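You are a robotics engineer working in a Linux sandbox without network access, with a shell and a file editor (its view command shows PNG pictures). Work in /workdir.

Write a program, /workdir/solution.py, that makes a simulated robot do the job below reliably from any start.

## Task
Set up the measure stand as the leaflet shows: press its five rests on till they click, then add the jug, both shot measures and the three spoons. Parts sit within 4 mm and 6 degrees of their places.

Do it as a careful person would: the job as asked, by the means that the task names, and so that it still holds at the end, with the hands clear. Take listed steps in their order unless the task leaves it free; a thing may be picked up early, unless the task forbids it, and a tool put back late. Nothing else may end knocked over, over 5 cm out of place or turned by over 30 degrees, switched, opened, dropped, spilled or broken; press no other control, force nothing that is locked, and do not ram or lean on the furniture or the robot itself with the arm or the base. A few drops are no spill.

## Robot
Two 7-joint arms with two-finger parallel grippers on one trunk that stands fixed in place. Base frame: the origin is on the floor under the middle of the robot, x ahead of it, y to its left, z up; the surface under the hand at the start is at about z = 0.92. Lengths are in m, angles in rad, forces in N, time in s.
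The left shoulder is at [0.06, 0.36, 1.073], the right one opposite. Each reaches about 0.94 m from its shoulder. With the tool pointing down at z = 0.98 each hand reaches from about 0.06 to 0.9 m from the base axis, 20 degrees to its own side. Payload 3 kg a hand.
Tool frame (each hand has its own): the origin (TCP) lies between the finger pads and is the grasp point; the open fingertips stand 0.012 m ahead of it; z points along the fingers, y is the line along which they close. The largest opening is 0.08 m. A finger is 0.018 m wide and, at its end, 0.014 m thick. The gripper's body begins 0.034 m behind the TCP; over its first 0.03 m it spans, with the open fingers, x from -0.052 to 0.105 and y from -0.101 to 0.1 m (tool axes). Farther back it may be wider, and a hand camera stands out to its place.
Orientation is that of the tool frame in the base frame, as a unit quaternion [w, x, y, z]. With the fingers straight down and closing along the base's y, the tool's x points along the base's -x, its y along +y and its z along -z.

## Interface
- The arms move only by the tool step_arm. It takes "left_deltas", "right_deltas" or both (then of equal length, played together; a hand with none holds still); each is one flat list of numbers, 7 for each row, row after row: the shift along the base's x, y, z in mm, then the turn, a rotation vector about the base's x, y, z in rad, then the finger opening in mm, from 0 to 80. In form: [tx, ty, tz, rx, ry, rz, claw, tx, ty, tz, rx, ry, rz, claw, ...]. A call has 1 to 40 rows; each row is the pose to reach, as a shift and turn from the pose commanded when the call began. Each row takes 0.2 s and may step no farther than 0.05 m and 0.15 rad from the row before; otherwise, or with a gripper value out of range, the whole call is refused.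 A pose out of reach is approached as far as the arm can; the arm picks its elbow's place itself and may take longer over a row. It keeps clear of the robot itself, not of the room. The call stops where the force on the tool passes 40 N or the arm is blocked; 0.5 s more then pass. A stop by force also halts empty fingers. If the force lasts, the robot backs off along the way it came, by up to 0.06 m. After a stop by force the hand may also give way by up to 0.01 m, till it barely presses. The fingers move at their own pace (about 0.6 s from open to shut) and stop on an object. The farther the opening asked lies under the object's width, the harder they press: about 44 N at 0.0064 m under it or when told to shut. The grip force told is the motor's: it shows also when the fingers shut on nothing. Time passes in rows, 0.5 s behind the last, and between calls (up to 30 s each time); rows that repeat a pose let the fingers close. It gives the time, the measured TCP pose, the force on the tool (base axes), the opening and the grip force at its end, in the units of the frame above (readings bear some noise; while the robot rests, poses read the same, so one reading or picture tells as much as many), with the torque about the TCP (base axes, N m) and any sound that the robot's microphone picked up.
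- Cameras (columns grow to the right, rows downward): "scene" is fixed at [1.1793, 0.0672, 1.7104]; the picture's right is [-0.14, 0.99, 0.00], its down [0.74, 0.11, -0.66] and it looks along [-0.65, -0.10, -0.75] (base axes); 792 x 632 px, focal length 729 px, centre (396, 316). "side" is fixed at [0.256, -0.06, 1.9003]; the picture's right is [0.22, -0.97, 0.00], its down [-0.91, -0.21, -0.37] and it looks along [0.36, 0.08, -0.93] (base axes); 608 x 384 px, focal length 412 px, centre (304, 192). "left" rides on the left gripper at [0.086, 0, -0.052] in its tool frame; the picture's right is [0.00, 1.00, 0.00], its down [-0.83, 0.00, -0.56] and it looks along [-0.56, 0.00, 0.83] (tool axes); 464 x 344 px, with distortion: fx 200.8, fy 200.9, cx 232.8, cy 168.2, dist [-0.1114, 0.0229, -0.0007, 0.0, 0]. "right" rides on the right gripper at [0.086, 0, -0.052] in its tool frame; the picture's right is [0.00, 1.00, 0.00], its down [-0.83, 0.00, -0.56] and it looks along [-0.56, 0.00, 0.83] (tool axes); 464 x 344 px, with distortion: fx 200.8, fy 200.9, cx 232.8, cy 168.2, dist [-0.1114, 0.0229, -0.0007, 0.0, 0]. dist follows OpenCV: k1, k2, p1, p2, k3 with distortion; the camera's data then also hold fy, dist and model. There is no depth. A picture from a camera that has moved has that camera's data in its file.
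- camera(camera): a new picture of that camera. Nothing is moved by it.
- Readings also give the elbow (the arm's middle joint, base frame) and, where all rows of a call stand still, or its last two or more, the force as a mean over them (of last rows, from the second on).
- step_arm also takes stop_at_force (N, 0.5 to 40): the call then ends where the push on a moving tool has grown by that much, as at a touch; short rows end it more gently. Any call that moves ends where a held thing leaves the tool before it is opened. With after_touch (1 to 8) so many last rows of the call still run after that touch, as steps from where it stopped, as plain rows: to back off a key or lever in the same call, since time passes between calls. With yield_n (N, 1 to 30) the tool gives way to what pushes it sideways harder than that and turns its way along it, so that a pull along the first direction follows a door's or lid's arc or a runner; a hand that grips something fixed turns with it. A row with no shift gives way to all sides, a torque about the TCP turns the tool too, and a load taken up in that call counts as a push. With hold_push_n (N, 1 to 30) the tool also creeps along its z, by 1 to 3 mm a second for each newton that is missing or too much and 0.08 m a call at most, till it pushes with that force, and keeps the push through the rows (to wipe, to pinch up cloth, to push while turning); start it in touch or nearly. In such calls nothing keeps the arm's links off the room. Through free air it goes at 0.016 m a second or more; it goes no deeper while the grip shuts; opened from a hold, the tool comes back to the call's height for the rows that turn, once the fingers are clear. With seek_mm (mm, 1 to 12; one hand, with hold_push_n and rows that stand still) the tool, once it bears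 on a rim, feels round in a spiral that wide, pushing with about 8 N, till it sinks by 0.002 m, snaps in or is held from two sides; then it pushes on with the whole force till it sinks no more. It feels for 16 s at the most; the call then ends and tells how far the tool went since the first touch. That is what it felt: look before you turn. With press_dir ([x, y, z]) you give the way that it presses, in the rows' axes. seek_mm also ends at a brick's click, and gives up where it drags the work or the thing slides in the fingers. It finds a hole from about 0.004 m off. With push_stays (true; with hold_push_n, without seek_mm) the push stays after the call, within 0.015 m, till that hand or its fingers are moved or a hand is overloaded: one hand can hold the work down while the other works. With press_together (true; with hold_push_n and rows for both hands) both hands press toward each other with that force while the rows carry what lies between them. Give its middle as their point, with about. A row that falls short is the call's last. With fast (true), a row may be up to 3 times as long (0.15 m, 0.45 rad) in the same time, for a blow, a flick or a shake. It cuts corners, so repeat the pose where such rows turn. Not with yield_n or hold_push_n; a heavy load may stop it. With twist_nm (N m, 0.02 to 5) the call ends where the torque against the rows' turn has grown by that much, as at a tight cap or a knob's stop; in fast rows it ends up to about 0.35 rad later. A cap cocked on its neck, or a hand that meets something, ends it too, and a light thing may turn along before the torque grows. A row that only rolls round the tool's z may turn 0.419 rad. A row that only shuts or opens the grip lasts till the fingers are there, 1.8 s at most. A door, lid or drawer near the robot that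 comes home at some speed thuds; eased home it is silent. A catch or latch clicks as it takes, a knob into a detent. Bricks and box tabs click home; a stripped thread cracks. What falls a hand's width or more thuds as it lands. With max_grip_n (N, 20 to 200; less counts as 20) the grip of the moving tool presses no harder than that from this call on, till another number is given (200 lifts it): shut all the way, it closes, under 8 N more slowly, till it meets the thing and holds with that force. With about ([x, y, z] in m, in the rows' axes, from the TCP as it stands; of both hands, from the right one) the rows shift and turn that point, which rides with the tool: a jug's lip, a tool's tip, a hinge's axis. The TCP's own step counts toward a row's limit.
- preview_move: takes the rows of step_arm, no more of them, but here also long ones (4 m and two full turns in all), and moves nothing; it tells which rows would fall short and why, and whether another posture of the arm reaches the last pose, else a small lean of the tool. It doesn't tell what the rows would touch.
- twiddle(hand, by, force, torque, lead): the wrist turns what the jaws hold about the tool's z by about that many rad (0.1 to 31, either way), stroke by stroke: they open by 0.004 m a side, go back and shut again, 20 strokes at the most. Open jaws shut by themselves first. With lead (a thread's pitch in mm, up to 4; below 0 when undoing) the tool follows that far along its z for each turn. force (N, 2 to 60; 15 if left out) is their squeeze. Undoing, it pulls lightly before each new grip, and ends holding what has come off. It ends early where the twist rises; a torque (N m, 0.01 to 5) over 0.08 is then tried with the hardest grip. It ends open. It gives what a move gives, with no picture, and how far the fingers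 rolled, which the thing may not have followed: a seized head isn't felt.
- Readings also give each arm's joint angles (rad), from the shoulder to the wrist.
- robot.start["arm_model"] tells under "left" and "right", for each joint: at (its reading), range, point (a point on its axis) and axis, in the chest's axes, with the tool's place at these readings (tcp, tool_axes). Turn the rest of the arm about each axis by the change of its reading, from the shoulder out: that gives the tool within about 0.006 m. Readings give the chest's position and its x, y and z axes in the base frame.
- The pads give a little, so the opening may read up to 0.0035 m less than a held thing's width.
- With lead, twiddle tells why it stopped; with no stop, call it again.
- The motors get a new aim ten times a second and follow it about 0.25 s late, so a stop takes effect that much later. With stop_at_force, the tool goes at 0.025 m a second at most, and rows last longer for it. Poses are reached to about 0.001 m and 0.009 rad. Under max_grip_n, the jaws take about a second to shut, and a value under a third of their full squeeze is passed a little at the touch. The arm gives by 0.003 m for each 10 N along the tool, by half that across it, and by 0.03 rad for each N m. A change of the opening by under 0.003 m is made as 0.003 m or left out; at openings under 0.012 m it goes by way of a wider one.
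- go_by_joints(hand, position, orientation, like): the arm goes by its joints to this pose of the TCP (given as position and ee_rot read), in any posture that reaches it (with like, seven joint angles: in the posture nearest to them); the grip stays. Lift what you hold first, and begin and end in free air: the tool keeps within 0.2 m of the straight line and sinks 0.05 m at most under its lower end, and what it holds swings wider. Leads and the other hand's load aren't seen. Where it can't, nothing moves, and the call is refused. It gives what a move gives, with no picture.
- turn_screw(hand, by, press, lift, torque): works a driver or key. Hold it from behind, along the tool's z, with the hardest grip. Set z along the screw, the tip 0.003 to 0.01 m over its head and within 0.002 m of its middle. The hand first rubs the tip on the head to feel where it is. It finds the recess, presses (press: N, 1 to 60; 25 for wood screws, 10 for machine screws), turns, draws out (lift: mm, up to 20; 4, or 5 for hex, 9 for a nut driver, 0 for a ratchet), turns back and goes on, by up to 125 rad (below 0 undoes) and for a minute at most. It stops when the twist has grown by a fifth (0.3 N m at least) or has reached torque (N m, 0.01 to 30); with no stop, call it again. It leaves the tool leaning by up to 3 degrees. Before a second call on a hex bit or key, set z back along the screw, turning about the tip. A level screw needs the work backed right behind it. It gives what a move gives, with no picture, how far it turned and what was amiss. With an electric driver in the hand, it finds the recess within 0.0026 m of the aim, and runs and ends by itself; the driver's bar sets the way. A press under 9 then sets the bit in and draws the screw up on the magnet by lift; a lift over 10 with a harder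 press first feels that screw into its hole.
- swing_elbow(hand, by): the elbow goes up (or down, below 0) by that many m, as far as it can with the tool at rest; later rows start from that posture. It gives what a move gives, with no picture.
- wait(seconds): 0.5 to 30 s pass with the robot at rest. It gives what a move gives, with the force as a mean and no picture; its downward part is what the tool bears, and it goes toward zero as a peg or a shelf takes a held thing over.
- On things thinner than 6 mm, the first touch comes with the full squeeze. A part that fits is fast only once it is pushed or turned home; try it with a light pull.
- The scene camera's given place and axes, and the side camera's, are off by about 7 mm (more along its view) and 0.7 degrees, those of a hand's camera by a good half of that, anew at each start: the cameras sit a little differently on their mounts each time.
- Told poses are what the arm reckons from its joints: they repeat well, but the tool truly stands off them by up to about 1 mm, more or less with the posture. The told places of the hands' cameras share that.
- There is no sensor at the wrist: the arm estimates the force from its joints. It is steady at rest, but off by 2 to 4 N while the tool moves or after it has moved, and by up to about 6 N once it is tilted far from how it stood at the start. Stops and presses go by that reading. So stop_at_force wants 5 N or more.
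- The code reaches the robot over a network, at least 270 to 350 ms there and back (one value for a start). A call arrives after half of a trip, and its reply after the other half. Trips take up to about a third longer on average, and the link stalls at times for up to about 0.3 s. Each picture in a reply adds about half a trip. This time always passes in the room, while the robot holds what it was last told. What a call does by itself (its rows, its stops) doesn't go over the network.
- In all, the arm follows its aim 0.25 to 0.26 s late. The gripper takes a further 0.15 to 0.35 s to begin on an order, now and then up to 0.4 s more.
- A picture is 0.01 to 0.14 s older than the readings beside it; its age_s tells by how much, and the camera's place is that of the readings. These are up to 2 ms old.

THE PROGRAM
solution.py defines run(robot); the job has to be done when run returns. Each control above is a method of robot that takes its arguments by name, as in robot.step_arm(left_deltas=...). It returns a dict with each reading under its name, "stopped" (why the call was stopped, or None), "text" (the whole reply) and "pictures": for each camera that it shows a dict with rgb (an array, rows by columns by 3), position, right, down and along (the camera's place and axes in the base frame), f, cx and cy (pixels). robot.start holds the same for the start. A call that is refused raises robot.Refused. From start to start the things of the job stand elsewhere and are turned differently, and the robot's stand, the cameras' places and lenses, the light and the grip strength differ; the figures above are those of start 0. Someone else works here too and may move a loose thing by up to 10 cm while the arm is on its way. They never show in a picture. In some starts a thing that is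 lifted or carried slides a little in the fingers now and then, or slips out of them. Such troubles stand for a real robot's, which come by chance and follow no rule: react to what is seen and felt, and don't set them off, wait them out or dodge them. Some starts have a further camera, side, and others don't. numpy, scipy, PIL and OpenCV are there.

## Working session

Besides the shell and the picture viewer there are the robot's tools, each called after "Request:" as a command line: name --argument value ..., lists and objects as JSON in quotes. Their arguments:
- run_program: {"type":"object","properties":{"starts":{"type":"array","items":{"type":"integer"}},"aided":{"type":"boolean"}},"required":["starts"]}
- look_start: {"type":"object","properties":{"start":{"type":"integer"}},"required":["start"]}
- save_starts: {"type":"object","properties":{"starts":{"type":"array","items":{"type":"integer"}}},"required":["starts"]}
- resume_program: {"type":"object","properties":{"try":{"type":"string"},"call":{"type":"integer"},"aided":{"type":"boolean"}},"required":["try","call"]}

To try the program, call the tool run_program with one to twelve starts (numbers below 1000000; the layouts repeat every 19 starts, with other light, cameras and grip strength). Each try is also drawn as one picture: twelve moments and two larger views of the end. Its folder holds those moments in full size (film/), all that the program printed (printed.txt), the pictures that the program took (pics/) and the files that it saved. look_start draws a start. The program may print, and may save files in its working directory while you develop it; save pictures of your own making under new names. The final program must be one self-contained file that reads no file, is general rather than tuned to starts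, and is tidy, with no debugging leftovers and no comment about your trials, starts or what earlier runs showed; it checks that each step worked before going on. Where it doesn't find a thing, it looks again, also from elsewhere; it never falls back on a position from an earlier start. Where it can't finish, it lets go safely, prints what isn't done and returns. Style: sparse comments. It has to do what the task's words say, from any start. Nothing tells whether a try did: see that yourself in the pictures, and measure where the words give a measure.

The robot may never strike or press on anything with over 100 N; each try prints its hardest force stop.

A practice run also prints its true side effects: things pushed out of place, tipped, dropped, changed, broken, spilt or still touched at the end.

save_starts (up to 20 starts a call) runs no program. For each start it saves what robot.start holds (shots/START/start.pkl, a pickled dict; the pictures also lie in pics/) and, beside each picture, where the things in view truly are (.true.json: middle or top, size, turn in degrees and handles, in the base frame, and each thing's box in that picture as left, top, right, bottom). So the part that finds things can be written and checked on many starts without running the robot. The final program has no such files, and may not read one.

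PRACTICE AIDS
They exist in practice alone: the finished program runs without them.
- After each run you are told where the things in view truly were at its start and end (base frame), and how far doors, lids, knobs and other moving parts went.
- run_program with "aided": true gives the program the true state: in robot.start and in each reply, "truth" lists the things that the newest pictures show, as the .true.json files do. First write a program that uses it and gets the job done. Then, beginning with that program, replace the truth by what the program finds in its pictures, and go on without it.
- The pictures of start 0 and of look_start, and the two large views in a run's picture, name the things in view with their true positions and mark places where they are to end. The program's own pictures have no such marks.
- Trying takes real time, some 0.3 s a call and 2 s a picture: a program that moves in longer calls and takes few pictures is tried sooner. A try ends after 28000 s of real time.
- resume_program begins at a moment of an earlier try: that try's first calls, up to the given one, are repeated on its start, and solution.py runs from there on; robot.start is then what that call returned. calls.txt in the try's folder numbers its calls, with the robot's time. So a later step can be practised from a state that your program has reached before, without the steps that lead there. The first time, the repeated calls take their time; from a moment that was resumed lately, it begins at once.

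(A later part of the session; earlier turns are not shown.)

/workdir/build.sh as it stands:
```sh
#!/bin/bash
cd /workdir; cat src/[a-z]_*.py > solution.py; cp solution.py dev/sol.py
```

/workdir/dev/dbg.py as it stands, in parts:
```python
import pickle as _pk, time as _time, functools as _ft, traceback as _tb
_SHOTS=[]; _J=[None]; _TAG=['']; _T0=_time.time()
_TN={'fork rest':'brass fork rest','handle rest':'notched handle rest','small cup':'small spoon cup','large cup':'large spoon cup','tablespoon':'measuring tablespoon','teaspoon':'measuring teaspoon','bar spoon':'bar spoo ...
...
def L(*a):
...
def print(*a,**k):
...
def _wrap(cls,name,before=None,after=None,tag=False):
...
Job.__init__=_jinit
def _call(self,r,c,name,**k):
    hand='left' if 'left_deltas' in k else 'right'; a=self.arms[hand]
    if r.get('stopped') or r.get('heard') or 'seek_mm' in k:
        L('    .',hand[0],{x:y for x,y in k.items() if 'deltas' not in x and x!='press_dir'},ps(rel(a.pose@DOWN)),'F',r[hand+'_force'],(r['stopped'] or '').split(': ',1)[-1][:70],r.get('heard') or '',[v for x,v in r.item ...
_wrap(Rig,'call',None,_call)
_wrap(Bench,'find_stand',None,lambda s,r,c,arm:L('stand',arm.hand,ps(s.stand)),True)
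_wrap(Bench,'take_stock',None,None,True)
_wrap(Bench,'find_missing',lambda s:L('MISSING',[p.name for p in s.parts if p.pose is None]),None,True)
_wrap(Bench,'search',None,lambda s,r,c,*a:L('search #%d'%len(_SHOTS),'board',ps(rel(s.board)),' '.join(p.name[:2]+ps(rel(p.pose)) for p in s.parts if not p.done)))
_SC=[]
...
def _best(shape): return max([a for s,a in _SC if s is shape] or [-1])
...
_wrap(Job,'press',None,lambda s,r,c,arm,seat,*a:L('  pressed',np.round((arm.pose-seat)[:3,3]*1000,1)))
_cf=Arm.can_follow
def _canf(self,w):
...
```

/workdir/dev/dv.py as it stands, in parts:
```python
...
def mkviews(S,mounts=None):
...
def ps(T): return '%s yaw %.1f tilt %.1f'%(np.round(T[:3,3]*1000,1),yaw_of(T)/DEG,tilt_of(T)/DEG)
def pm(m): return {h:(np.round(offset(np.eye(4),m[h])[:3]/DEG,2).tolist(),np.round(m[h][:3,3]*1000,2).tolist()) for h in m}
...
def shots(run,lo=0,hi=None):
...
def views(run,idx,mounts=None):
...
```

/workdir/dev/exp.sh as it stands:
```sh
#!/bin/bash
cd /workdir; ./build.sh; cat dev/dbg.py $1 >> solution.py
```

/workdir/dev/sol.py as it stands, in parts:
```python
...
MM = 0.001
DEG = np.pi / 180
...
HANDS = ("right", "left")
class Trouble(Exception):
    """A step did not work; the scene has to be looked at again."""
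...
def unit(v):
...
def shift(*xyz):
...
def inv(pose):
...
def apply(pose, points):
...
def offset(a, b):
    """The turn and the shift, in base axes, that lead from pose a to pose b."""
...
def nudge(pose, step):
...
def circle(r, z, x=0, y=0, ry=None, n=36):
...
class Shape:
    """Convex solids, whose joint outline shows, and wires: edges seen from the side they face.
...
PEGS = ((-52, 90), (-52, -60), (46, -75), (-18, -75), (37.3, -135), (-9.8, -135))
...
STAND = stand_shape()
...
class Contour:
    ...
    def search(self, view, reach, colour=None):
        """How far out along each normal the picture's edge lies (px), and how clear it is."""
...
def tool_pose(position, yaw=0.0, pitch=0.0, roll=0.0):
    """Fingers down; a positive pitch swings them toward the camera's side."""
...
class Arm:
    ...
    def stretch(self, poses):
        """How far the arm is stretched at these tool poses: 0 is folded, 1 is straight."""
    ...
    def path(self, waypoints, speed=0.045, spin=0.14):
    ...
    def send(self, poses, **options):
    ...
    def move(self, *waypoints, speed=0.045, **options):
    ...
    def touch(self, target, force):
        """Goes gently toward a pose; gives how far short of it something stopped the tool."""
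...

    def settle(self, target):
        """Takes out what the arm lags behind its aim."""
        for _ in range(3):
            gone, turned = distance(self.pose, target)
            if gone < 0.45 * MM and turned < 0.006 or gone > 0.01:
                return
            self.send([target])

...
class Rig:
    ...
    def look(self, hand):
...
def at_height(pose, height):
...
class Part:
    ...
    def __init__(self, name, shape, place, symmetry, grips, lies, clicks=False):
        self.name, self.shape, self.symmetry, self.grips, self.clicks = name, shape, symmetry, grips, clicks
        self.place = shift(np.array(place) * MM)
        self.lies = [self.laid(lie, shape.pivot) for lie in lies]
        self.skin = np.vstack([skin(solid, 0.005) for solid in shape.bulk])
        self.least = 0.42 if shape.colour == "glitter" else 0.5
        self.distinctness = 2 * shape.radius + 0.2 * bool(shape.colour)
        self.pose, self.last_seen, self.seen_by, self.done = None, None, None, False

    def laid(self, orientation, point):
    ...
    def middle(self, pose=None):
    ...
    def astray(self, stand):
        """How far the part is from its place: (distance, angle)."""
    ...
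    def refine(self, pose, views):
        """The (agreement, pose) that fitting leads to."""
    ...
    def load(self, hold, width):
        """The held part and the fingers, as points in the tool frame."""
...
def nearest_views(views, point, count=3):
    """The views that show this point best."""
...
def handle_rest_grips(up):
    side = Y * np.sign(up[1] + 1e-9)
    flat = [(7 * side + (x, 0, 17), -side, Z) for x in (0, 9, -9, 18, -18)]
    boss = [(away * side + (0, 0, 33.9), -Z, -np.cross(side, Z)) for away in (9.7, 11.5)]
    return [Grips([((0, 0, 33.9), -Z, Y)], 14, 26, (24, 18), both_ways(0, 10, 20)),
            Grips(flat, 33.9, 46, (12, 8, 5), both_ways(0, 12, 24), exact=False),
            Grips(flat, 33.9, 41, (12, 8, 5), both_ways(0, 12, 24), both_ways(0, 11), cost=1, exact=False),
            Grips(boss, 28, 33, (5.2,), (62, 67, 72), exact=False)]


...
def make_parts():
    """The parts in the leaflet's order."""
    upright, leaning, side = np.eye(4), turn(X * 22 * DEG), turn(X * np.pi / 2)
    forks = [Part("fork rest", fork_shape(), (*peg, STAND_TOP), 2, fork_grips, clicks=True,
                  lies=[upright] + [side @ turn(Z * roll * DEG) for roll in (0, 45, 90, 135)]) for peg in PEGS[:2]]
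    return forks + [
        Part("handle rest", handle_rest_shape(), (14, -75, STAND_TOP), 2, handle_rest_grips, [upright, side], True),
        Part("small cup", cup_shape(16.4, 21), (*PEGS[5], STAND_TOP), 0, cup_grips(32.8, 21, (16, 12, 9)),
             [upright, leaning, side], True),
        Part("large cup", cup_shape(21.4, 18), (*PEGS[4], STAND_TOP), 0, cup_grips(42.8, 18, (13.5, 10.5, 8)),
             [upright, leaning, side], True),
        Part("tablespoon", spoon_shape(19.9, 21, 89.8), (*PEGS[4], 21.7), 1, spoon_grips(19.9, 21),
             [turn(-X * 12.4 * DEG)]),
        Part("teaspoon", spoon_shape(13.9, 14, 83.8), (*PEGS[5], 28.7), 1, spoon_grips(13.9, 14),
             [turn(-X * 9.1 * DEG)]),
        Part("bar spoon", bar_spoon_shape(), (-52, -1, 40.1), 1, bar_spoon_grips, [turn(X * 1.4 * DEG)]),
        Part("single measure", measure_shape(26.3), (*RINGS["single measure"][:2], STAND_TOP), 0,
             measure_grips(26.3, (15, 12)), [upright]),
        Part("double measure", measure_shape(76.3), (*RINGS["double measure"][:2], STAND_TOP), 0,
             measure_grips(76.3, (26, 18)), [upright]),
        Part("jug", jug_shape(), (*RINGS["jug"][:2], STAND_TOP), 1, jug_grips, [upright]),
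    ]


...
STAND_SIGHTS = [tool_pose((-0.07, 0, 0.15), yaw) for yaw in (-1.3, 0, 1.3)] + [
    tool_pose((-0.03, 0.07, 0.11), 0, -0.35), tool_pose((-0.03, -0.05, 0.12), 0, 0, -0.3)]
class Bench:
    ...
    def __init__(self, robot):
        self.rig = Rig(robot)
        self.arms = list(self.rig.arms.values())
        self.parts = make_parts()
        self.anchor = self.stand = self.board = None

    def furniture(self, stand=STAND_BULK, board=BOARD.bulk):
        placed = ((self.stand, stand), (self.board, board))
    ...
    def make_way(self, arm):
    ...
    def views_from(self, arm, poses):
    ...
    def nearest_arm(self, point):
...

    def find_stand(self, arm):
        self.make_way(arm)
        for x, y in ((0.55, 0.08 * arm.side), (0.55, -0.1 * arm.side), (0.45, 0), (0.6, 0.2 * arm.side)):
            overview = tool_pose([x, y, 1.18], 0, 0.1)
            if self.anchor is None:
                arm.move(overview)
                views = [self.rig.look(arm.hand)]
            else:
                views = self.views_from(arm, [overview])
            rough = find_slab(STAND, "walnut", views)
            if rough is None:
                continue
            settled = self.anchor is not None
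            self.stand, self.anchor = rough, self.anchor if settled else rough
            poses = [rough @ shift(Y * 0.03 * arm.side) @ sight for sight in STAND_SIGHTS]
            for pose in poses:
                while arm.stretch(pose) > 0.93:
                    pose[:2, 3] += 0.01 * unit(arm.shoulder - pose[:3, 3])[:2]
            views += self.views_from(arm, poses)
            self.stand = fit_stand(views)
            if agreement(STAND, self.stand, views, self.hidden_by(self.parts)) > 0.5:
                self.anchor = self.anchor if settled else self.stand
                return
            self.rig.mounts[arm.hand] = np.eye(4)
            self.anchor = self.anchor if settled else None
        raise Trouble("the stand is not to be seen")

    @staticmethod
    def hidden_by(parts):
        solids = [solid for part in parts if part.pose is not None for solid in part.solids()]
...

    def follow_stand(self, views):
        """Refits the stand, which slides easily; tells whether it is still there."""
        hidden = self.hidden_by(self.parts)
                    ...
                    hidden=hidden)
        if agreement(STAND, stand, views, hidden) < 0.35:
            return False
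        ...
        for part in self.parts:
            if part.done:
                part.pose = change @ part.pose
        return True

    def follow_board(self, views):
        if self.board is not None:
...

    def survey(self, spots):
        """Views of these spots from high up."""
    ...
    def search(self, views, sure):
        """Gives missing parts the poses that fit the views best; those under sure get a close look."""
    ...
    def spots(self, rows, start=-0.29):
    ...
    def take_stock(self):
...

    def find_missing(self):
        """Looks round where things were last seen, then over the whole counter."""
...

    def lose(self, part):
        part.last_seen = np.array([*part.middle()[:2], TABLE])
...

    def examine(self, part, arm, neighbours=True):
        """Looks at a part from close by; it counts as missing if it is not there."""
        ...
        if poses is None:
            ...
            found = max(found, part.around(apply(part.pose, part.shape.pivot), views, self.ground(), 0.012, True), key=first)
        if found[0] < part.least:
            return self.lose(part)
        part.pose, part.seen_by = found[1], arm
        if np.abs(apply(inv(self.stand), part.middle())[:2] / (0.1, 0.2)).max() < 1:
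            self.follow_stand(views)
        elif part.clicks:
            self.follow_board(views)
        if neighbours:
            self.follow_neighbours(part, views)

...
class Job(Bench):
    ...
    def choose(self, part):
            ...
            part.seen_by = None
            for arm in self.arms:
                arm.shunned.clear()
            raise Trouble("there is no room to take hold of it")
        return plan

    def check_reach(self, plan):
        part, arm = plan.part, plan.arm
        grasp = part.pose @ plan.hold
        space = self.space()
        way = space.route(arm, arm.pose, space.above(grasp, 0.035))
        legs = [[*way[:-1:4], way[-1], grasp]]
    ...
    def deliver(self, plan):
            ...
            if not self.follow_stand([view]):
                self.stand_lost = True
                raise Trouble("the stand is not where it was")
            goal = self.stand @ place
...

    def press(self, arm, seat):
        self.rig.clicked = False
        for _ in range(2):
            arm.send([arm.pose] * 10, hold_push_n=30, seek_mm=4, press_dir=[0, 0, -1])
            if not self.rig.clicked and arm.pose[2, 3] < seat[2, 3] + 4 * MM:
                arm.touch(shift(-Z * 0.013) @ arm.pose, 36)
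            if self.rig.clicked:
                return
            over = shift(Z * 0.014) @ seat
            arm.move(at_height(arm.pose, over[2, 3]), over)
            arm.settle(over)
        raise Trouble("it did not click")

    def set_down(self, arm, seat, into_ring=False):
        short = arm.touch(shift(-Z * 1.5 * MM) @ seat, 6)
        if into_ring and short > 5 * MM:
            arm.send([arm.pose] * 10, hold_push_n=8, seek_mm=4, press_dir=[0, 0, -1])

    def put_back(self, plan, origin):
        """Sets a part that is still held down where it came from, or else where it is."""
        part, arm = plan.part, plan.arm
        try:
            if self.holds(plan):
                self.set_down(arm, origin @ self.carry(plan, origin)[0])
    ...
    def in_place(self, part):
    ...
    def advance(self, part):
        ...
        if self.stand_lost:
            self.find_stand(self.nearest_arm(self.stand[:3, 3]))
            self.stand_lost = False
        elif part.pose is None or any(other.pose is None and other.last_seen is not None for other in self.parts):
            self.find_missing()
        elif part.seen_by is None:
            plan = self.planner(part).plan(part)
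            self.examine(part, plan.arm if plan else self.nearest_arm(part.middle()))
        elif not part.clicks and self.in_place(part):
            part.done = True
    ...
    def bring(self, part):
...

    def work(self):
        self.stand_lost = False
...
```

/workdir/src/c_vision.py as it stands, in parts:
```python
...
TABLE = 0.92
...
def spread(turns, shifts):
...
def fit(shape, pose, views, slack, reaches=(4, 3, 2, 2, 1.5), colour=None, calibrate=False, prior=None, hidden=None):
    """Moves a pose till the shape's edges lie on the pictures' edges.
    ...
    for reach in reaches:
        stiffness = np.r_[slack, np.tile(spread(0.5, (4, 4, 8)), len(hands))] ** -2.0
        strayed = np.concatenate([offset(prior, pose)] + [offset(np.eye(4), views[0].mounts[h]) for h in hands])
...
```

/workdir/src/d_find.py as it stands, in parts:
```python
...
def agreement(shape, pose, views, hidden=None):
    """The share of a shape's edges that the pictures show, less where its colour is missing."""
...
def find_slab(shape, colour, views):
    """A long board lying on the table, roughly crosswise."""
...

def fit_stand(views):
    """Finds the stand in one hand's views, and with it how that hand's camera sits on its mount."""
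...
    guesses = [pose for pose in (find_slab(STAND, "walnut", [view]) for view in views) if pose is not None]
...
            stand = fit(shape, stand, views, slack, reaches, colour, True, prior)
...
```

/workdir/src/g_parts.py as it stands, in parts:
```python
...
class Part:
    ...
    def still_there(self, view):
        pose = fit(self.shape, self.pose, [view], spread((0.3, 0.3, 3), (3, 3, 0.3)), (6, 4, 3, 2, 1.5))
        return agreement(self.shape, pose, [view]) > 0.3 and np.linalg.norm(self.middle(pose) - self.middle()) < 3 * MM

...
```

```bash
cd /workdir && export OMP_NUM_THREADS=1 && python3 - <<'E'
import re
p='src/d_find.py'; s=open(p).read()
i=s.index('\n\ndef fit_stand')
s=s[:i].rstrip()+'''


def fit_stand(views):
    """Finds the stand in one hand's views, and with it how that hand's camera sits on its mount."""
    mounts, hand = views[0].mounts, views[0].hand
    guesses = [pose for pose in (find_slab(STAND, "walnut", [view]) for view in views) if pose is not None]
    prior = nudge(guesses[0], np.median([offset(guesses[0], guess) for guess in guesses], 0))
    prior[2, 3] = TABLE
    slab, slack, found = Shape(STAND.solids), spread((0.05, 0.05, 3), (10, 10, 0.7)), []
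    stages = ((slab, "walnut", (16, 12, 8, 6, 4)), (slab, "dark", (8, 6, 4)), (STAND, "dark", (6, 5, 4, 3, 2, 2)))
    for depth in (0, -8, 8):
        mounts[hand], stand = shift(Z * depth * MM), prior
        for shape, colour, reaches in stages:
            stand = fit(shape, stand, views, slack, reaches, colour, True, prior)
        found.append((agreement(STAND, stand, views), stand, mounts[hand]))
    _, stand, mounts[hand] = max(found, key=first)
    return fit(STAND, stand, views, slack, (4, 3, 3, 2, 2, 2, 1.5, 1.5), "dark", True, prior)
'''
open(p,'w').write(s)
p='src/c_vision.py'; s=open(p).read()
s=s.replace("np.tile(spread(0.5, 5), len(hands))","np.tile(spread(0.5, (4, 4, 8)), len(hands))")
open(p,'w').write(s)
E
./build.sh; cat > dev/t_cal2.py <<'E'
import sys,time,glob,pickle; sys.path.insert(0,'/workdir/dev')
from dv import *
sets=[]
for idx in (range(1,7),range(7,13),range(13,19)): sets.append(('010_19',lambda idx=idx:views('010_start19',list(idx),{'left':np.eye(4),'right':np.eye(4)})))
for f in sorted(glob.glob('runs/00[89]*/shots.pkl')):
    for hand in HANDS: sets.append((f[5:16],lambda f=f,hand=hand:mkviews([s for s in pickle.load(open(f,'rb')) if s['tag']=='calib' and s['hand']==hand])))
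for n,g in sets:
    V=g(); t=time.time(); S=fit_stand(V); h=V[0].hand
    print(n,h[0],ps(S),pm(V[0].mounts)[h],np.round([agreement(STAND,S,[v]) for v in V],2),round(time.time()-t,1))
E
python3 dev/t_cal2.py
```

```text
010_19 r [ 735.6 -147.4  919.2] yaw 0.1 tilt 0.0 ([0.26, 0.07, 0.19], [0.77, 2.75, -0.52]) [0.73 0.81 0.76 0.75 0.69 0.77] 2.8
010_19 l [ 736.4 -149.2  920.6] yaw 0.0 tilt 0.0 ([0.42, -0.03, 0.41], [-0.13, -0.63, 7.22]) [0.76 0.85 0.73 0.75 0.73 0.72] 2.6
010_19 l [ 736.5 -149.2  920.5] yaw 0.0 tilt 0.0 ([0.42, 0.01, 0.36], [-0.07, -0.69, 7.13]) [0.8  0.85 0.75 0.8  0.74 0.74] 2.6
008_start23 r [736.8 -48.5 919.3] yaw -0.1 tilt 0.0 ([-0.52, -0.39, 0.26], [0.24, 2.95, -2.71]) [0.7  0.83 0.7  0.79 0.66 0.74] 2.8
008_start23 l [735.9 -47.6 920.3] yaw 0.0 tilt 0.0 ([-0.32, 0.32, 0.28], [-0.02, 2.38, -1.06]) [0.84 0.84 0.82 0.81 0.76 0.83] 2.7
008_start33 r [637.5  51.8 918.4] yaw -0.0 tilt 0.0 ([-0.57, 0.39, -0.28], [-1.69, -0.35, 1.27]) [0.72 0.73 0.7  0.73 0.61 0.65] 2.8
008_start33 l [635.8  51.7 920. ] yaw 0.1 tilt 0.0 ([0.05, 0.06, -0.02], [-2.54, -1.36, -0.4]) [0.77 0.78 0.71 0.72 0.66 0.72] 2.5
009_start19 r [ 735.7 -147.3  918.3] yaw 0.1 tilt 0.0 ([0.21, 0.0, 0.22], [1.17, 2.2, 0.06]) [0.69 0.81 0.75 0.78 0.68 0.73] 2.7
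009_start19 l [ 736.7 -149.1  920.5] yaw 0.2 tilt 0.0 ([0.35, 0.08, 0.3], [-0.38, -0.9, 7.32]) [0.76 0.84 0.82 0.78 0.73 0.8 ] 2.6
009_start20 r [637.3   1.6 919. ] yaw 0.1 tilt 0.0 ([0.24, 0.32, 0.37], [-4.1, 0.05, -6.23]) [0.79 0.78 0.69 0.81 0.66 0.72] 2.6
009_start20 l [635.4   2.9 919.4] yaw 0.0 tilt 0.0 ([0.29, -0.29, 0.06], [0.24, -2.23, -3.83]) [0.86 0.82 0.78 0.79 0.74 0.77] 2.6
009_start21 r [736.9   2.4 919. ] yaw 0.1 tilt 0.1 ([0.41, 0.27, -0.18], [2.42, -0.19, 0.67]) [0.77 0.82 0.72 0.8  0.68 0.73] 2.6
009_start21 l [735.9   2.6 919.7] yaw 0.2 tilt 0.0 ([-0.12, 0.11, -0.13], [-2.58, 1.55, 4.56]) [0.8  0.83 0.83 0.82 0.79 0.8 ] 2.6
009_start24 r [635.1   2.  918.9] yaw 0.1 tilt 0.0 ([0.07, 0.35, 0.11], [-3.02, 1.39, -6.29]) [0.87 0.83 0.75 0.83 0.72 0.8 ] 2.7
009_start24 l [636.8   2.  920.2] yaw 0.1 tilt 0.0 ([0.26, -0.05, 0.18], [4.93, -0.79, -8.86]) [0.8  0.85 0.8  0.79 0.73 0.79] 2.6
009_start25 r [736.4  51.4 919. ] yaw 0.1 tilt 0.0 ([-0.01, -0.1, -0.09], [2.64, 4.76, 4.33]) [0.76 0.83 0.76 0.79 0.72 0.74] 2.7
009_start25 l [736.3  53.1 920.5] yaw 0.1 tilt 0.0 ([0.34, 0.24, -0.41], [-2.28, -2.61, 5.52]) [0.77 0.85 0.76 0.83 0.72 0.75] 2.6
009_start27 r [735.4  53.2 919.3] yaw 0.1 tilt 0.1 ([0.03, -0.25, -0.25], [1.29, -4.73, -0.07]) [0.8  0.84 0.76 0.84 0.73 0.75] 2.7
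009_start27 l [736.5  52.  920.2] yaw 0.1 tilt 0.0 ([0.03, -0.21, 0.17], [0.96, 3.29, 0.96]) [0.73 0.8  0.7  0.78 0.67 0.74] 2.7
009_start30 r [736.8 -98.9 919.7] yaw 0.1 tilt 0.0 ([-0.05, 0.12, -0.28], [3.63, 0.84, -1.21]) [0.8  0.84 0.76 0.84 0.73 0.78] 2.6
009_start30 l [736.1 -97.9 919.9] yaw -0.1 tilt 0.0 ([-0.22, 0.1, 0.25], [6.67, -2.98, 1.74]) [0.73 0.81 0.75 0.78 0.68 0.75] 2.7
009_start31 r [685.3 -48.1 919. ] yaw 0.1 tilt 0.0 ([-0.01, 0.19, 0.03], [0.33, -0.84, 0.0]) [0.8  0.85 0.76 0.84 0.73 0.78] 2.6
009_start31 l [687.5 -47.4 919. ] yaw 0.0 tilt 0.0 ([-0.07, 0.15, -0.09], [2.42, 3.59, 1.15]) [0.73 0.8  0.68 0.76 0.64 0.71] 2.6
009_start34 r [686.1 -97.2 918.5] yaw 0.2 tilt 0.1 ([0.0, 0.05, 0.21], [-2.9, -4.71, -1.88]) [0.73 0.8  0.74 0.82 0.64 0.7 ] 2.6
009_start34 l [686.2 -97.6 919.9] yaw 0.0 tilt 0.1 ([0.3, 0.34, -0.02], [2.04, -2.49, 3.02]) [0.79 0.83 0.78 0.86 0.74 0.79] 2.6
009_start36 r [635.3 -97.6 919.6] yaw 0.1 tilt 0.0 ([-0.46, 0.61, -0.01], [4.48, -0.58, 2.52]) [0.84 0.85 0.77 0.83 0.75 0.76] 2.6
009_start36 l [636.9 -97.4 919.3] yaw 0.3 tilt 0.1 ([-0.37, 0.33, -0.14], [-0.06, 1.59, 3.68]) [0.8  0.85 0.81 0.8  0.73 0.78] 2.6
```

```bash
cd /workdir; cut -c1-230 runs/010_start19/log.txt | grep -v "hover\|not where" | head -130
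```

```text
  24 stand right (735.7 -147.4 919.2 y0.1 t0.0)
  84 stand left (738.3 -151.8 920.6 y0.6 t0.0)
 136 search #32 board (-179.4 -130.0 -1.5 y-3.1 t0.0) fo(-173.6 2.5 10.6 y-1.1 t0.2) fo(-176.0 -41.2 8.8 y4.0 t1.6) ha(-158.9 -240.2 12.6 y-175.0 t89.1) sm(-181.7 -155.7 6.3 y-0.1 t1.1) la(-178.4 -96.2 6.4 y-153.9 t3.0) ta(-32.5 2
 176 examine fork rest r #35 0.74 (-173.2 3.9 7.2 y-2.5 t0.4) err[-1, 0, 0] ty-93.0 tt0 
 176 FINAL fork rest r c0.6 (-172.9 4.0 46.1 y-2.5 t0.4) -> (-52.0 90.0 52.9 y0.0 t0.0) w6/18
 191   held #37 gap 5.3 0.46 err[-1, 1, 0] ty-89.0 tt1 
 191   stand #37 True 0.67 (-2.2 4.4 -1.4 y-0.8 t0.0)
 199     . r {'hold_push_n': 30, 'seek_mm': 4} (-55.0 89.9 53.3 y0.4 t0.5) F [2.1, -0.6, 0.3] it sank and bears again, or is held from two sides; the commanded pose snap [[-0.0032, -0.0004, -0.008]]
 199   pressed [-3.  -0.1  0.4]
 211 examine fork rest r #40 0.79 (-172.6 -47.5 7.7 y-2.9 t0.1) err[-1, 1, -1] ty-93.0 tt0 
 211 FINAL fork rest r c0.6 (-172.6 -47.5 46.6 y-2.9 t0.1) -> (-52.0 -60.0 52.9 y0.0 t0.0) w6/18
 232   held #42 gap 5.6 0.38 err[-1, 0, -2] ty-90.0 tt1 
 232   stand #42 True 0.71 (-1.1 1.0 -0.2 y1.0 t0.1)
 244     . r {'hold_push_n': 30, 'seek_mm': 4} (-53.9 -59.9 52.3 y0.2 t0.3) F [-3.0, -1.1, 1.4] it sank and bears again, or is held from two sides; the commanded pose snap [[-0.0019, 0.0, -0.0081]]
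 244   pressed [-1.9  0.1 -0.6]
 256 examine handle rest r #45 0.88 (-156.4 -245.0 14.8 y-175.1 t90.7) err[-1, 0, -1] ty-3.0 tt90 
 256 MOVE handle rest r c6.6 (-150.3 -204.2 25.6 y-94.0 t21.4) -> (-332.5 13.7 42.2 y-40.1 t68.0) w28/33
 284   held #47 gap 27.3 0.38 err[-1, 1, -1] ty-39.0 tt4 
 287     . r {'stop_at_force': 6} (-332.6 13.6 43.1 y-39.8 t67.9) F [-1.4, 0.8, 1.6] the force on the tool changed by as much as was asked; the commanded p  
 287   down [-0.  -0.1  0.9] F [-1.4  0.8  1.6]
 300 examine handle rest r #50 0.92 (-338.6 18.8 0.1 y50.1 t2.2) err[0, 0, -1] ty-39.0 tt0 
 300 FINAL handle rest r c0.4 (-339.2 19.3 21.9 y50.1 t2.2) -> (14.0 -75.0 35.9 y0.0 t0.0) w14/26
 320   held #52 gap 14.0 0.23 err[0, 0, -1] ty-89.0 tt1 
 320   stand #52 True 0.78 (-0.8 0.3 0.4 y-0.3 t0.1)
 340     . r {'hold_push_n': 30, 'seek_mm': 4} (13.8 -75.3 36.2 y0.3 t0.3) F [-1.3, -4.3, 9.2]   [[0.0, -0.0001, -0.0001]]
 342     . r {'stop_at_force': 36} (13.8 -75.2 35.2 y-0.1 t0.4) F [-8.7, -6.3, 28.8]  snap 
 342   pressed [-0.2 -0.2 -0.7]
 355 examine small cup r #55 0.90 (-177.4 -161.7 7.8 y-3.0 t1.0) err[0, 1, -2] ty-93.0 tt0 
 355 FINAL small cup r c0.3 (-177.7 -161.5 24.8 y44.3 t1.0) -> (-9.8 -135.0 31.0 y2.3 t0.0) w33/46
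 375   held #57 gap 31.8 0.42 err[0, 0, -2] ty-134.0 tt2 
 375   stand #57 True 0.77 (0.9 0.3 -0.2 y-0.1 t0.1)
 398     . r {'hold_push_n': 30, 'seek_mm': 4} (-9.7 -132.9 31.6 y2.2 t0.4) F [0.2, -2.2, 8.3]   [[-0.0006, 0.0025, -0.0001]]
 399     . r {'stop_at_force': 36} (-10.1 -133.1 30.6 y2.2 t1.2) F [-6.3, -1.2, 28.2]  snap 
 399   pressed [-0.3  1.9 -0.4]
 413 examine large cup r #60 0.89 (-174.9 -102.5 7.5 y165.4 t1.4) err[0, 1, -1] ty-93.0 tt0 
 413 FINAL large cup r c1.3 (-175.1 -102.1 25.6 y56.7 t11.4) -> (37.3 -135.0 32.1 y11.2 t12.0) w43/56
 432   held #62 gap 42.3 0.41 err[0, 0, -1] ty-138.0 tt2 
 432   stand #62 True 0.82 (2.4 2.0 0.2 y-1.3 t0.0)
 456     . r {'hold_push_n': 30, 'seek_mm': 4} (38.1 -129.7 32.1 y12.4 t12.6) F [-2.6, -5.2, 7.3]   [[0.0008, 0.0054, -0.0004]]
 457     . r {'stop_at_force': 36} (38.0 -130.3 30.9 y11.1 t12.8) F [-10.9, -7.0, 24.7]  snap 
 457   pressed [ 0.8  4.7 -1.2]
 473 examine tablespoon r #65 0.69 (-36.0 203.1 1.2 y8.8 t12.6) err[-1, 0, -2] ty-81.0 tt12 
 473 FINAL tablespoon r c7.7 (-44.5 240.1 22.4 y102.3 t16.3) -> (34.8 -102.6 50.7 y91.7 t19.9) w15/24
 494   held #67 gap 13.3 0.44 err[0, 1, -1] ty-91.0 tt1 
 494   stand #67 True 0.51 (0.2 1.3 -0.2 y0.4 t0.1)
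 501     . r {'stop_at_force': 6} (34.9 -101.6 52.5 y91.8 t19.9) F [0.1, 1.8, 0.9] the force on the tool changed by as much as was asked; the commanded p  
 501   down [0.1 1.  1.9] F [0.1 1.8 0.9]
 514   stand #70 True 0.78 (-0.9 3.4 0.3 y0.2 t0.1)
 514 examine tablespoon r #70 0.77 (36.7 -137.6 23.8 y-0.4 t1.0) err[-1, 0, -1] ty-90.0 tt0 astray 2.8 1.1
 514 FINAL tablespoon r c6.6 (35.5 -100.2 48.9 y89.8 t15.7) -> (35.7 -98.1 47.5 y90.0 t16.0) w15/24
 533   held #72 gap 13.3 0.45 err[0, 1, -1] ty-90.0 tt1 
 533   stand #72 True 0.88 (0.1 1.6 -0.6 y-0.0 t0.1)
 540     . r {'stop_at_force': 6} (35.6 -97.6 49.2 y90.0 t15.9) F [0.2, 0.6, 1.3] the force on the tool changed by as much as was asked; the commanded p  
 540   down [-0.1  0.5  1.7] F [0.2 0.6 1.3]
 553   stand #75 True 0.81 (0.1 -1.6 0.4 y0.0 t0.1)
 553 examine tablespoon r #75 0.74 (36.2 -133.0 23.7 y-0.5 t1.1) err[0, 1, -1] ty-90.0 tt0 astray 2.7 1.2
 565 examine teaspoon r #78 0.74 (-155.4 229.2 2.5 y-14.0 t10.3) err[-1, 1, -1] ty-103.0 tt9 
 565 FINAL teaspoon r c1.7 (-147.0 261.9 15.6 y75.9 t2.0) -> (-9.8 -104.1 47.6 y90.0 t12.0) w15/24
 590   held #80 gap 14.0 0.36 err[0, 0, 0] ty-90.0 tt3 
 590   stand #80 True 0.79 (0.6 1.2 0.1 y-0.1 t0.2)
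 596   down [0.5 0.5 1.4] F [-1.1  1.3  4.5]
 609   stand #83 True 0.84 (-0.8 -1.2 -0.0 y0.1 t0.2)
 609 examine teaspoon r #83 0.79 (-9.4 -133.4 30.8 y-0.2 t1.0) err[-1, 1, 0] ty-90.0 tt0 astray 2.4 1.1
 619 examine bar spoon r #86 0.58 (-113.5 -31.3 10.3 y0.5 t0.9) err[-1, 1, -3] ty-90.0 tt0 
 619 FINAL bar spoon r c1.9 (-113.6 -26.4 16.5 y90.5 t7.2) -> (-52.0 4.0 46.2 y90.0 t8.0) w4/18
 639   held #88 gap 3.2 0.46 err[0, 0, -2] ty-90.0 tt0 
 639   stand #88 True 0.82 (0.3 0.2 -0.1 y-0.0 t0.1)
 645   down [ 0.2 -0.2  0.6] F [1.3 0.4 3. ]
 660   stand #91 True 0.80 (0.5 -0.3 -0.3 y0.2 t0.0)
 660 examine bar spoon r #91 0.74 (-52.7 -0.4 41.1 y-0.4 t0.7) err[0, 2, -3] ty-90.0 tt1 astray 1.4 0.8
 679 examine single measure l #94 0.70 (74.3 286.5 4.5 y1.0 t0.6) err[-2, -1, 4] ty16.0 tt0 
 679 FINAL single measure l c3.2 (74.5 286.7 30.4 y-61.7 t24.1) -> (-8.0 -12.0 39.9 y-47.8 t24.0) w37/50
 693 examine single measure l #98 0.75 (74.1 286.8 4.5 y3.0 t0.6) err[-3, 0, 4] ty16.0 tt0 
 693 FINAL single measure l c4.1 (74.4 286.9 30.4 y-52.6 t23.8) -> (-8.0 -12.0 39.9 y-40.8 t24.0) w37/50
 706 examine single measure l #102 0.76 (73.7 286.9 4.7 y2.7 t0.7) err[-3, 0, 4] ty16.0 tt0 
 706 FINAL single measure l c3.1 (74.0 286.9 30.6 y-55.8 t23.6) -> (-8.0 -12.0 39.9 y-43.6 t24.0) w37/50
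 719 examine single measure l #106 0.75 (74.2 286.9 4.4 y3.0 t0.6) err[-2, 0, 4] ty16.0 tt0 
 719 FINAL single measure l c4.1 (74.5 286.9 30.3 y-64.2 t23.8) -> (-8.0 -12.0 39.9 y-37.3 t24.0) w37/50
 733 examine single measure l #110 0.78 (73.9 286.8 4.4 y3.3 t0.7) err[-3, 0, 4] ty16.0 tt0 
 733 FINAL single measure l c3.1 (74.1 286.9 30.3 y-59.1 t24.0) -> (-8.0 -12.0 39.9 y-47.6 t24.0) w37/50
 746 examine single measure l #114 0.75 (74.0 286.6 4.3 y1.9 t0.8) err[-3, 0, 4] ty16.0 tt0 
 746 FINAL single measure l c3.1 (74.4 286.7 30.3 y-60.3 t23.8) -> (-8.0 -12.0 39.9 y-47.4 t24.0) w37/50
 759 examine single measure l #118 0.75 (73.9 286.6 4.6 y2.3 t0.6) err[-3, 0, 4] ty16.0 tt0 
 759 FINAL single measure l c3.1 (74.2 286.7 30.5 y-58.6 t23.8) -> (-8.0 -12.0 39.9 y-46.1 t24.0) w37/50
 773 examine single measure l #122 0.80 (73.9 287.0 4.7 y3.1 t0.6) err[-3, 0, 4] ty16.0 tt0 
 773 FINAL single measure l c4.2 (74.2 287.0 30.6 y-62.0 t23.7) -> (-8.0 -12.0 39.9 y-50.3 t24.0) w37/50
 786 examine single measure l #126 0.76 (73.8 286.8 4.7 y7.0 t0.6) err[-3, 0, 4] ty16.0 tt0 
 786 FINAL single measure l c3.1 (74.1 286.9 30.6 y-53.7 t23.7) -> (-8.0 -12.0 39.9 y-45.8 t24.0) w37/50
 799 examine single measure l #130 0.72 (73.7 286.9 4.8 y7.3 t0.9) err[-3, 0, 4] ty16.0 tt0 
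 799 FINAL single measure l c4.2 (74.2 286.9 30.7 y-58.1 t23.5) -> (-8.0 -12.0 39.9 y-50.5 t24.0) w37/50
 812 examine single measure l #134 0.73 (73.9 286.9 4.4 y9.1 t0.7) err[-3, 0, 4] ty16.0 tt0 
 812 FINAL single measure l c3.1 (74.2 287.0 30.3 y-63.1 t24.0) -> (-8.0 -12.0 39.9 y-42.3 t24.0) w37/50
 826 examine single measure l #138 0.69 (74.3 286.5 4.3 y0.9 t0.9) err[-2, -1, 4] ty16.0 tt0 
 826 FINAL single measure l c4.2 (74.6 286.8 30.2 y-63.2 t24.4) -> (-8.0 -12.0 39.9 y-49.3 t24.0) w37/50
 848   held #140 gap 35.7 0.41 err[-1, 0, 4] ty30.0 tt1 
 848   stand #140 True 0.62 (-0.2 2.1 2.2 y-0.5 t0.4)
 852     . l {'stop_at_force': 6} (-7.5 -12.3 49.5 y-49.1 t23.8) F [1.7, -2.5, 1.6] the force on the tool changed by as much as was asked; the commanded p  
 857     . l {'hold_push_n': 8, 'seek_mm': 4} (-8.6 -15.7 41.9 y-49.1 t24.3) F [2.5, -3.6, 1.8] it sank and bears again, or is held from two sides; the commanded pose  [[-0.0011, -0.0033, -0.0077]]
 857   down [-0.6 -3.7  2. ] F [ 2.5 -3.6  1.8]
 868   stand #143 True 0.68 (-1.4 -1.2 0.7 y0.6 t0.1)
 868 examine single measure l #143 0.76 (-9.0 -12.5 15.2 y15.3 t0.9) err[-2, 2, 3] ty30.0 tt0 astray 1.7 0.9
 889 examine double measure r #146 0.80 (-168.8 64.9 -1.7 y-10.2 t0.6) err[-1, 0, -1] ty-113.0 tt0 
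 889 FINAL double measure r c0.9 (-168.2 64.9 60.6 y73.4 t0.6) -> (40.0 25.0 76.3 y8.5 t0.0) w37/50
 910   held #148 gap 36.7 0.56 err[1, 0, -1] ty-179.0 tt0 
 910   stand #148 True 0.83 (1.1 -1.4 -2.0 y-0.3 t0.0)
 916   down [-0.5 -0.2 -0.9] F [0.3 0.7 2.3]
 927   stand #151 True 0.81 (0.3 -0.2 -0.8 y0.0 t0.1)
 927 examine double measure r #151 0.77 (38.0 25.0 13.9 y-80.7 t0.9) err[0, 0, -1] ty-179.0 tt0 astray 1.4 0.9
 944 examine jug l #154 0.67 (-168.9 446.7 7.0 y-127.7 t0.7) err[-8, 4, 4] ty142.0 tt0 
 944 FINAL jug l c1.5 (-121.3 443.3 103.2 y-92.7 t6.4) -> (-11.5 144.3 110.1 y35.0 t6.5) w2/20
 969   held #156 gap 3.5 0.33 err[1, -8, 4] ty-90.0 tt1 
 969   stand #156 True 0.75 (-0.1 -1.9 0.9 y0.1 t0.1)
 972     . l {'stop_at_force': 6} (-11.4 144.1 114.8 y34.9 t7.1) F [3.1, -0.6, 0.9] the force on the tool changed by as much as was asked; the commanded p  
 989     . l {'hold_push_n': 8, 'seek_mm': 4} (-11.1 143.0 113.5 y38.7 t7.5) F [-1.2, -1.9, 6.9]   [[0.0004, -0.0017, -0.001]]
 989   down [ 0.4 -1.3  3.4] F [-1.2 -1.9  6.9]
1003   stand #159 True 0.63 (-0.8 1.9 2.1 y0.1 t0.1)
1003 examine jug l #159 0.64 (16.6 104.6 14.7 y3.2 t0.2) err[-2, -6, 3] ty-88.0 tt0 astray 1.0 3.3
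!!!! The stand is set up.
1010 end real 1057 cpu 69 pics 159
```

```bash
cd /workdir && export OMP_NUM_THREADS=1 && python3 - <<'E'
def sub(p,a,b,n=1):
    s=open(p).read(); assert s.count(a)>=1,(p,a); open(p,'w').write(s.replace(a,b) if n==0 else s.replace(a,b,n))
sub('src/g_parts.py','14, 26, (24, 18),','14, 26, (17, 14),')
sub('src/g_parts.py','(*PEGS[4], 21.7)','(*PEGS[4], 23.3)')
sub('src/g_parts.py','(*PEGS[5], 28.7)','(*PEGS[5], 30.2)')
sub('src/g_parts.py','''self.seen_by, self.done = None, None, None, False''','''self.seen_by, self.done = None, None, None, False
        self.searches = 0''')
sub('src/e_arm.py','''    def settle(self, target):''','''    def push(self, force, **options):
        return self.send([self.pose] * 10, hold_push_n=force, press_dir=[0, 0, -1], **options)

    def settle(self, target):''')
s=open('src/d_find.py').read()
i=s.index('def fit_stand')
s=s[:i]+'''def fit_stand(views, calibrate, hidden):
    """Finds the stand in one hand's views; with calibrate also how that hand's camera sits on its mount."""
    mounts, hand = views[0].mounts, views[0].hand
    guesses = [pose for pose in (find_slab(STAND, "walnut", [view]) for view in views) if pose is not None]
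    prior = nudge(guesses[0], np.median([offset(guesses[0], guess) for guess in guesses], 0))
    prior[2, 3] = TABLE
    slab, slack, found = Shape(STAND.solids), spread((0.05, 0.05, 3), (10, 10, 0.7)), []
    stages = ((slab, "walnut", (16, 12, 8, 6, 4)), (slab, "dark", (8, 6, 4)), (STAND, "dark", (6, 5, 4, 3, 2, 2)))
    for mount in [shift(Z * depth * MM) for depth in (0, -8, 8)] if calibrate else [mounts[hand]]:
        mounts[hand], stand = mount, prior
        for shape, colour, reaches in stages:
            stand = fit(shape, stand, views, slack, reaches, colour, calibrate, prior, hidden)
        found.append((agreement(STAND, stand, views, hidden), stand, mounts[hand]))
    _, stand, mounts[hand] = max(found, key=first)
    stand = fit(STAND, stand, views, slack, (4, 3, 3, 2, 2, 2, 1.5, 1.5), "dark", calibrate, prior, hidden)
    return agreement(STAND, stand, views, hidden), stand
'''
open('src/d_find.py','w').write(s)

s=open('src/i_bench.py').read()
i=s.index('    def find_stand'); j=s.index('    @staticmethod\n    def hidden_by')
s=s[:i]+'''    def stand_views(self, arm):
        poses = [self.stand @ shift(Y * 0.03 * arm.side) @ sight for sight in STAND_SIGHTS]
        for pose in poses:
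            while arm.stretch(pose) > 0.93:
                pose[:2, 3] += 0.01 * unit(arm.shoulder - pose[:3, 3])[:2]
        return self.views_from(arm, poses)

    def find_stand(self, arm, calibrate=False):
        self.make_way(arm)
        for x, y in ((0.55, 0.08 * arm.side), (0.55, -0.1 * arm.side), (0.45, 0), (0.6, 0.2 * arm.side)):
            overview, settled = tool_pose([x, y, 1.18], 0, 0.1), self.anchor is not None
            if settled:
                views = self.views_from(arm, [overview])
            else:
                arm.move(overview)
                views = [self.rig.look(arm.hand)]
            rough = find_slab(STAND, "walnut", views)
            if rough is None:
                continue
            self.move_stand(rough)
            self.anchor = self.anchor if settled else rough
            score, stand = fit_stand(views + self.stand_views(arm), calibrate, self.hidden_by(self.parts))
            if score > (0.6 if calibrate else 0.4):
                self.move_stand(stand)
                self.anchor, self.stand_lost = self.anchor if settled else stand, False
                return
            if calibrate:
                self.rig.mounts[arm.hand] = np.eye(4)
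            self.anchor = self.anchor if settled else None
        raise Trouble("the stand is not to be seen")

    def move_stand(self, stand):
        for part in self.parts:
            if part.done:
                part.pose = stand @ inv(self.stand) @ part.pose
        self.stand = stand

'''+s[j:]
i=s.index('        if agreement(STAND, stand, views, hidden) < 0.35:'); j=s.index('    def follow_board')
s=s[:i]+'''        self.stand_lost = agreement(STAND, stand, views, hidden) < 0.35
        if not self.stand_lost:
            self.move_stand(stand)
        return not self.stand_lost

'''+s[j:]
s=s.replace('''self.anchor = self.stand = self.board = None
''','''self.anchor = self.stand = self.board = None
        self.stand_lost = False
''')
i=s.index('    def find_missing'); j=s.index('    def lose')
s=s[:i]+'''    def find_missing(self, wanted):
        """Looks round where things were last seen, then over the whole counter."""
        for part in self.parts:
            if part.pose is None and part.last_seen is not None:
                self.search(self.survey(list(part.last_seen + circle(65, 0, n=4))), 1)
                part.last_seen = None
        if wanted.pose is None:
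            wanted.searches += 1
            views = self.survey(self.spots((-0.33, -0.17, 0), np.random.uniform(-0.5, -0.36)))
            if self.follow_stand(views):
                self.search(views, 1)

'''+s[j:]
old=s[s.index('        if found[0] < part.least:\n            return self.lose(part)'):s.index('        if neighbours:')]
s=s.replace(old,'''        if found[0] < part.least:
            return self.lose(part)
        part.pose, part.seen_by = found[1], arm
        if self.on_stand(part):
            self.follow_stand(views)
        elif part.clicks:
            self.follow_board(views)
''')
s=s.replace('''    def examine(self''','''    def on_stand(self, part):
        return np.abs(apply(inv(self.stand), part.middle())[:2] / (0.1, 0.2)).max() < 1

    def examine(self''')
open('src/i_bench.py','w').write(s)

s=open('src/j_job.py').read()
s=s.replace('''                self.stand_lost = True
                raise''','''                raise''')
i=s.index('    def press('); j=s.index('    def put_back')
s=s[:i]+'''    def press(self, arm, seat):
        """Feels for the peg where the rest does not slide onto it, then pushes till it clicks."""
        self.rig.clicked = False
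        over = shift(Z * 0.014) @ seat
        for _ in range(2):
            if arm.touch(seat, 7) > 4 * MM:
                arm.push(30, seek_mm=4)
            if not self.rig.clicked and arm.pose[2, 3] < seat[2, 3] + 4 * MM:
                arm.push(30)
                if not self.rig.clicked:
                    arm.move(*[shift(-Z * 0.018) @ arm.pose] * 3, arm.pose, speed=0.004, stop_at_force=36)
            if self.rig.clicked:
                return
            arm.move(at_height(arm.pose, over[2, 3]), over)
            arm.settle(over)
        raise Trouble("it did not click")

    def set_down(self, arm, seat, into_ring=False):
        short = arm.touch(shift(-Z * 1.5 * MM) @ seat, 6)
        if into_ring and short > 6 * MM:
            arm.push(8, seek_mm=4)

'''+s[j:]
s=s.replace('''            self.find_stand(self.nearest_arm(self.stand[:3, 3]))
            self.stand_lost = False
''','''            self.find_stand(self.nearest_arm(self.stand[:3, 3]))
''')
s=s.replace('self.find_missing()','self.find_missing(part)')
s=s.replace('''            if part.done:
                return
            try:''','''            if part.done:
                return
            if part.searches > 3:
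                raise Trouble(f"the {part.name} is not to be found")
            try:''')
s=s.replace('''        self.stand_lost = False
        for arm in self.arms:
            self.find_stand(arm)
        self.take_stock()
        for part in self.parts:
            self.bring(part)
''','''        for arm in self.arms:
            self.find_stand(arm, calibrate=True)
        self.take_stock()
        for _ in range(3):
            for part in self.parts:
                self.bring(part)
            self.inspect()
            if all(part.done for part in self.parts):
                return
''')
s=s.replace('''    def work(self):''','''    def inspect(self):
        """Checks the finished stand; what no longer seems to be in its place is taken up again."""
        arm = self.nearest_arm(self.stand[:3, 3])
        views = self.stand_views(arm)
        if not self.follow_stand(views):
            self.find_stand(arm)
            views = self.stand_views(arm)
        for part in self.parts:
            if not part.clicks:
                score, part.pose = part.refine(part.pose, nearest_views(views, part.middle(), 4))
                if score < 0.35 or not self.in_place(part):
                    part.done, part.seen_by = False, None

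    def work(self):''')
open('src/j_job.py','w').write(s)

s=open('dev/dbg.py').read()
s=s.replace("lambda s,r,c,arm:L('stand',arm.hand,ps(s.stand))","lambda s,r,c,arm,**k:L('stand',arm.hand,ps(s.stand),'%.2f'%_SC[-1][1],np.round(offset(np.eye(4),s.rig.mounts[arm.hand])*1000,1))")
s=s.replace("lambda s:L('MISSING'","lambda s,w:L('MISSING'")
s=s.replace("def _call(self,r,c,name,**k):\n","def _call(self,r,c,name,**k):\n    if r['time']>_CAP: raise RuntimeError('time cap')\n")
s=s.replace("_SHOTS=[];","_CAP=1700; _SHOTS=[];")
s=s.replace("if r.get('stopped') or r.get('heard') or 'seek_mm' in k:","if r.get('stopped') or r.get('heard') or 'hold_push_n' in k:")
s=s.replace("_cf=Arm.can_follow","""def _insp(s,r,c):
    L('inspect #%d'%len(_SHOTS),' | '.join('%s %s %.2f %.1f %.1f'%(p.name[:3],'ok' if p.done else 'NO',_best(p.shape),p.astray(s.stand)[0]*1000,p.astray(s.stand)[1]/DEG) for p in s.parts if not p.clicks))
_wrap(Job,'inspect',lambda *a,**k:_SC.clear(),_insp,True)
_cf=Arm.can_follow""")
open('dev/dbg.py','w').write(s)
E
dev/exp.sh; python3 -c "
import ast;ast.parse(open('solution.py').read())"; python3 -m pyflakes dev/sol.py 2>&1 | head; tail -5 runs/010_start19/printed.txt; ls runs/010_start19
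```

```text
python3.13: No module named pyflakes
The single measure: it is not where it was
The single measure: it is not where it was
The single measure: it is not where it was
The single measure: it is not where it was
The stand is set up.
calls.txt
film
film.png
log.txt
pics
printed.txt
shots.pkl
solution.py
```

```bash
cd /workdir && sed -i 's/np.linalg.norm(self.middle(pose) - self.middle()) < 3 \* MM/np.linalg.norm(self.middle(pose) - self.middle()) < 5 * MM/' src/g_parts.py && dev/exp.sh
```

```text
(no output)
```

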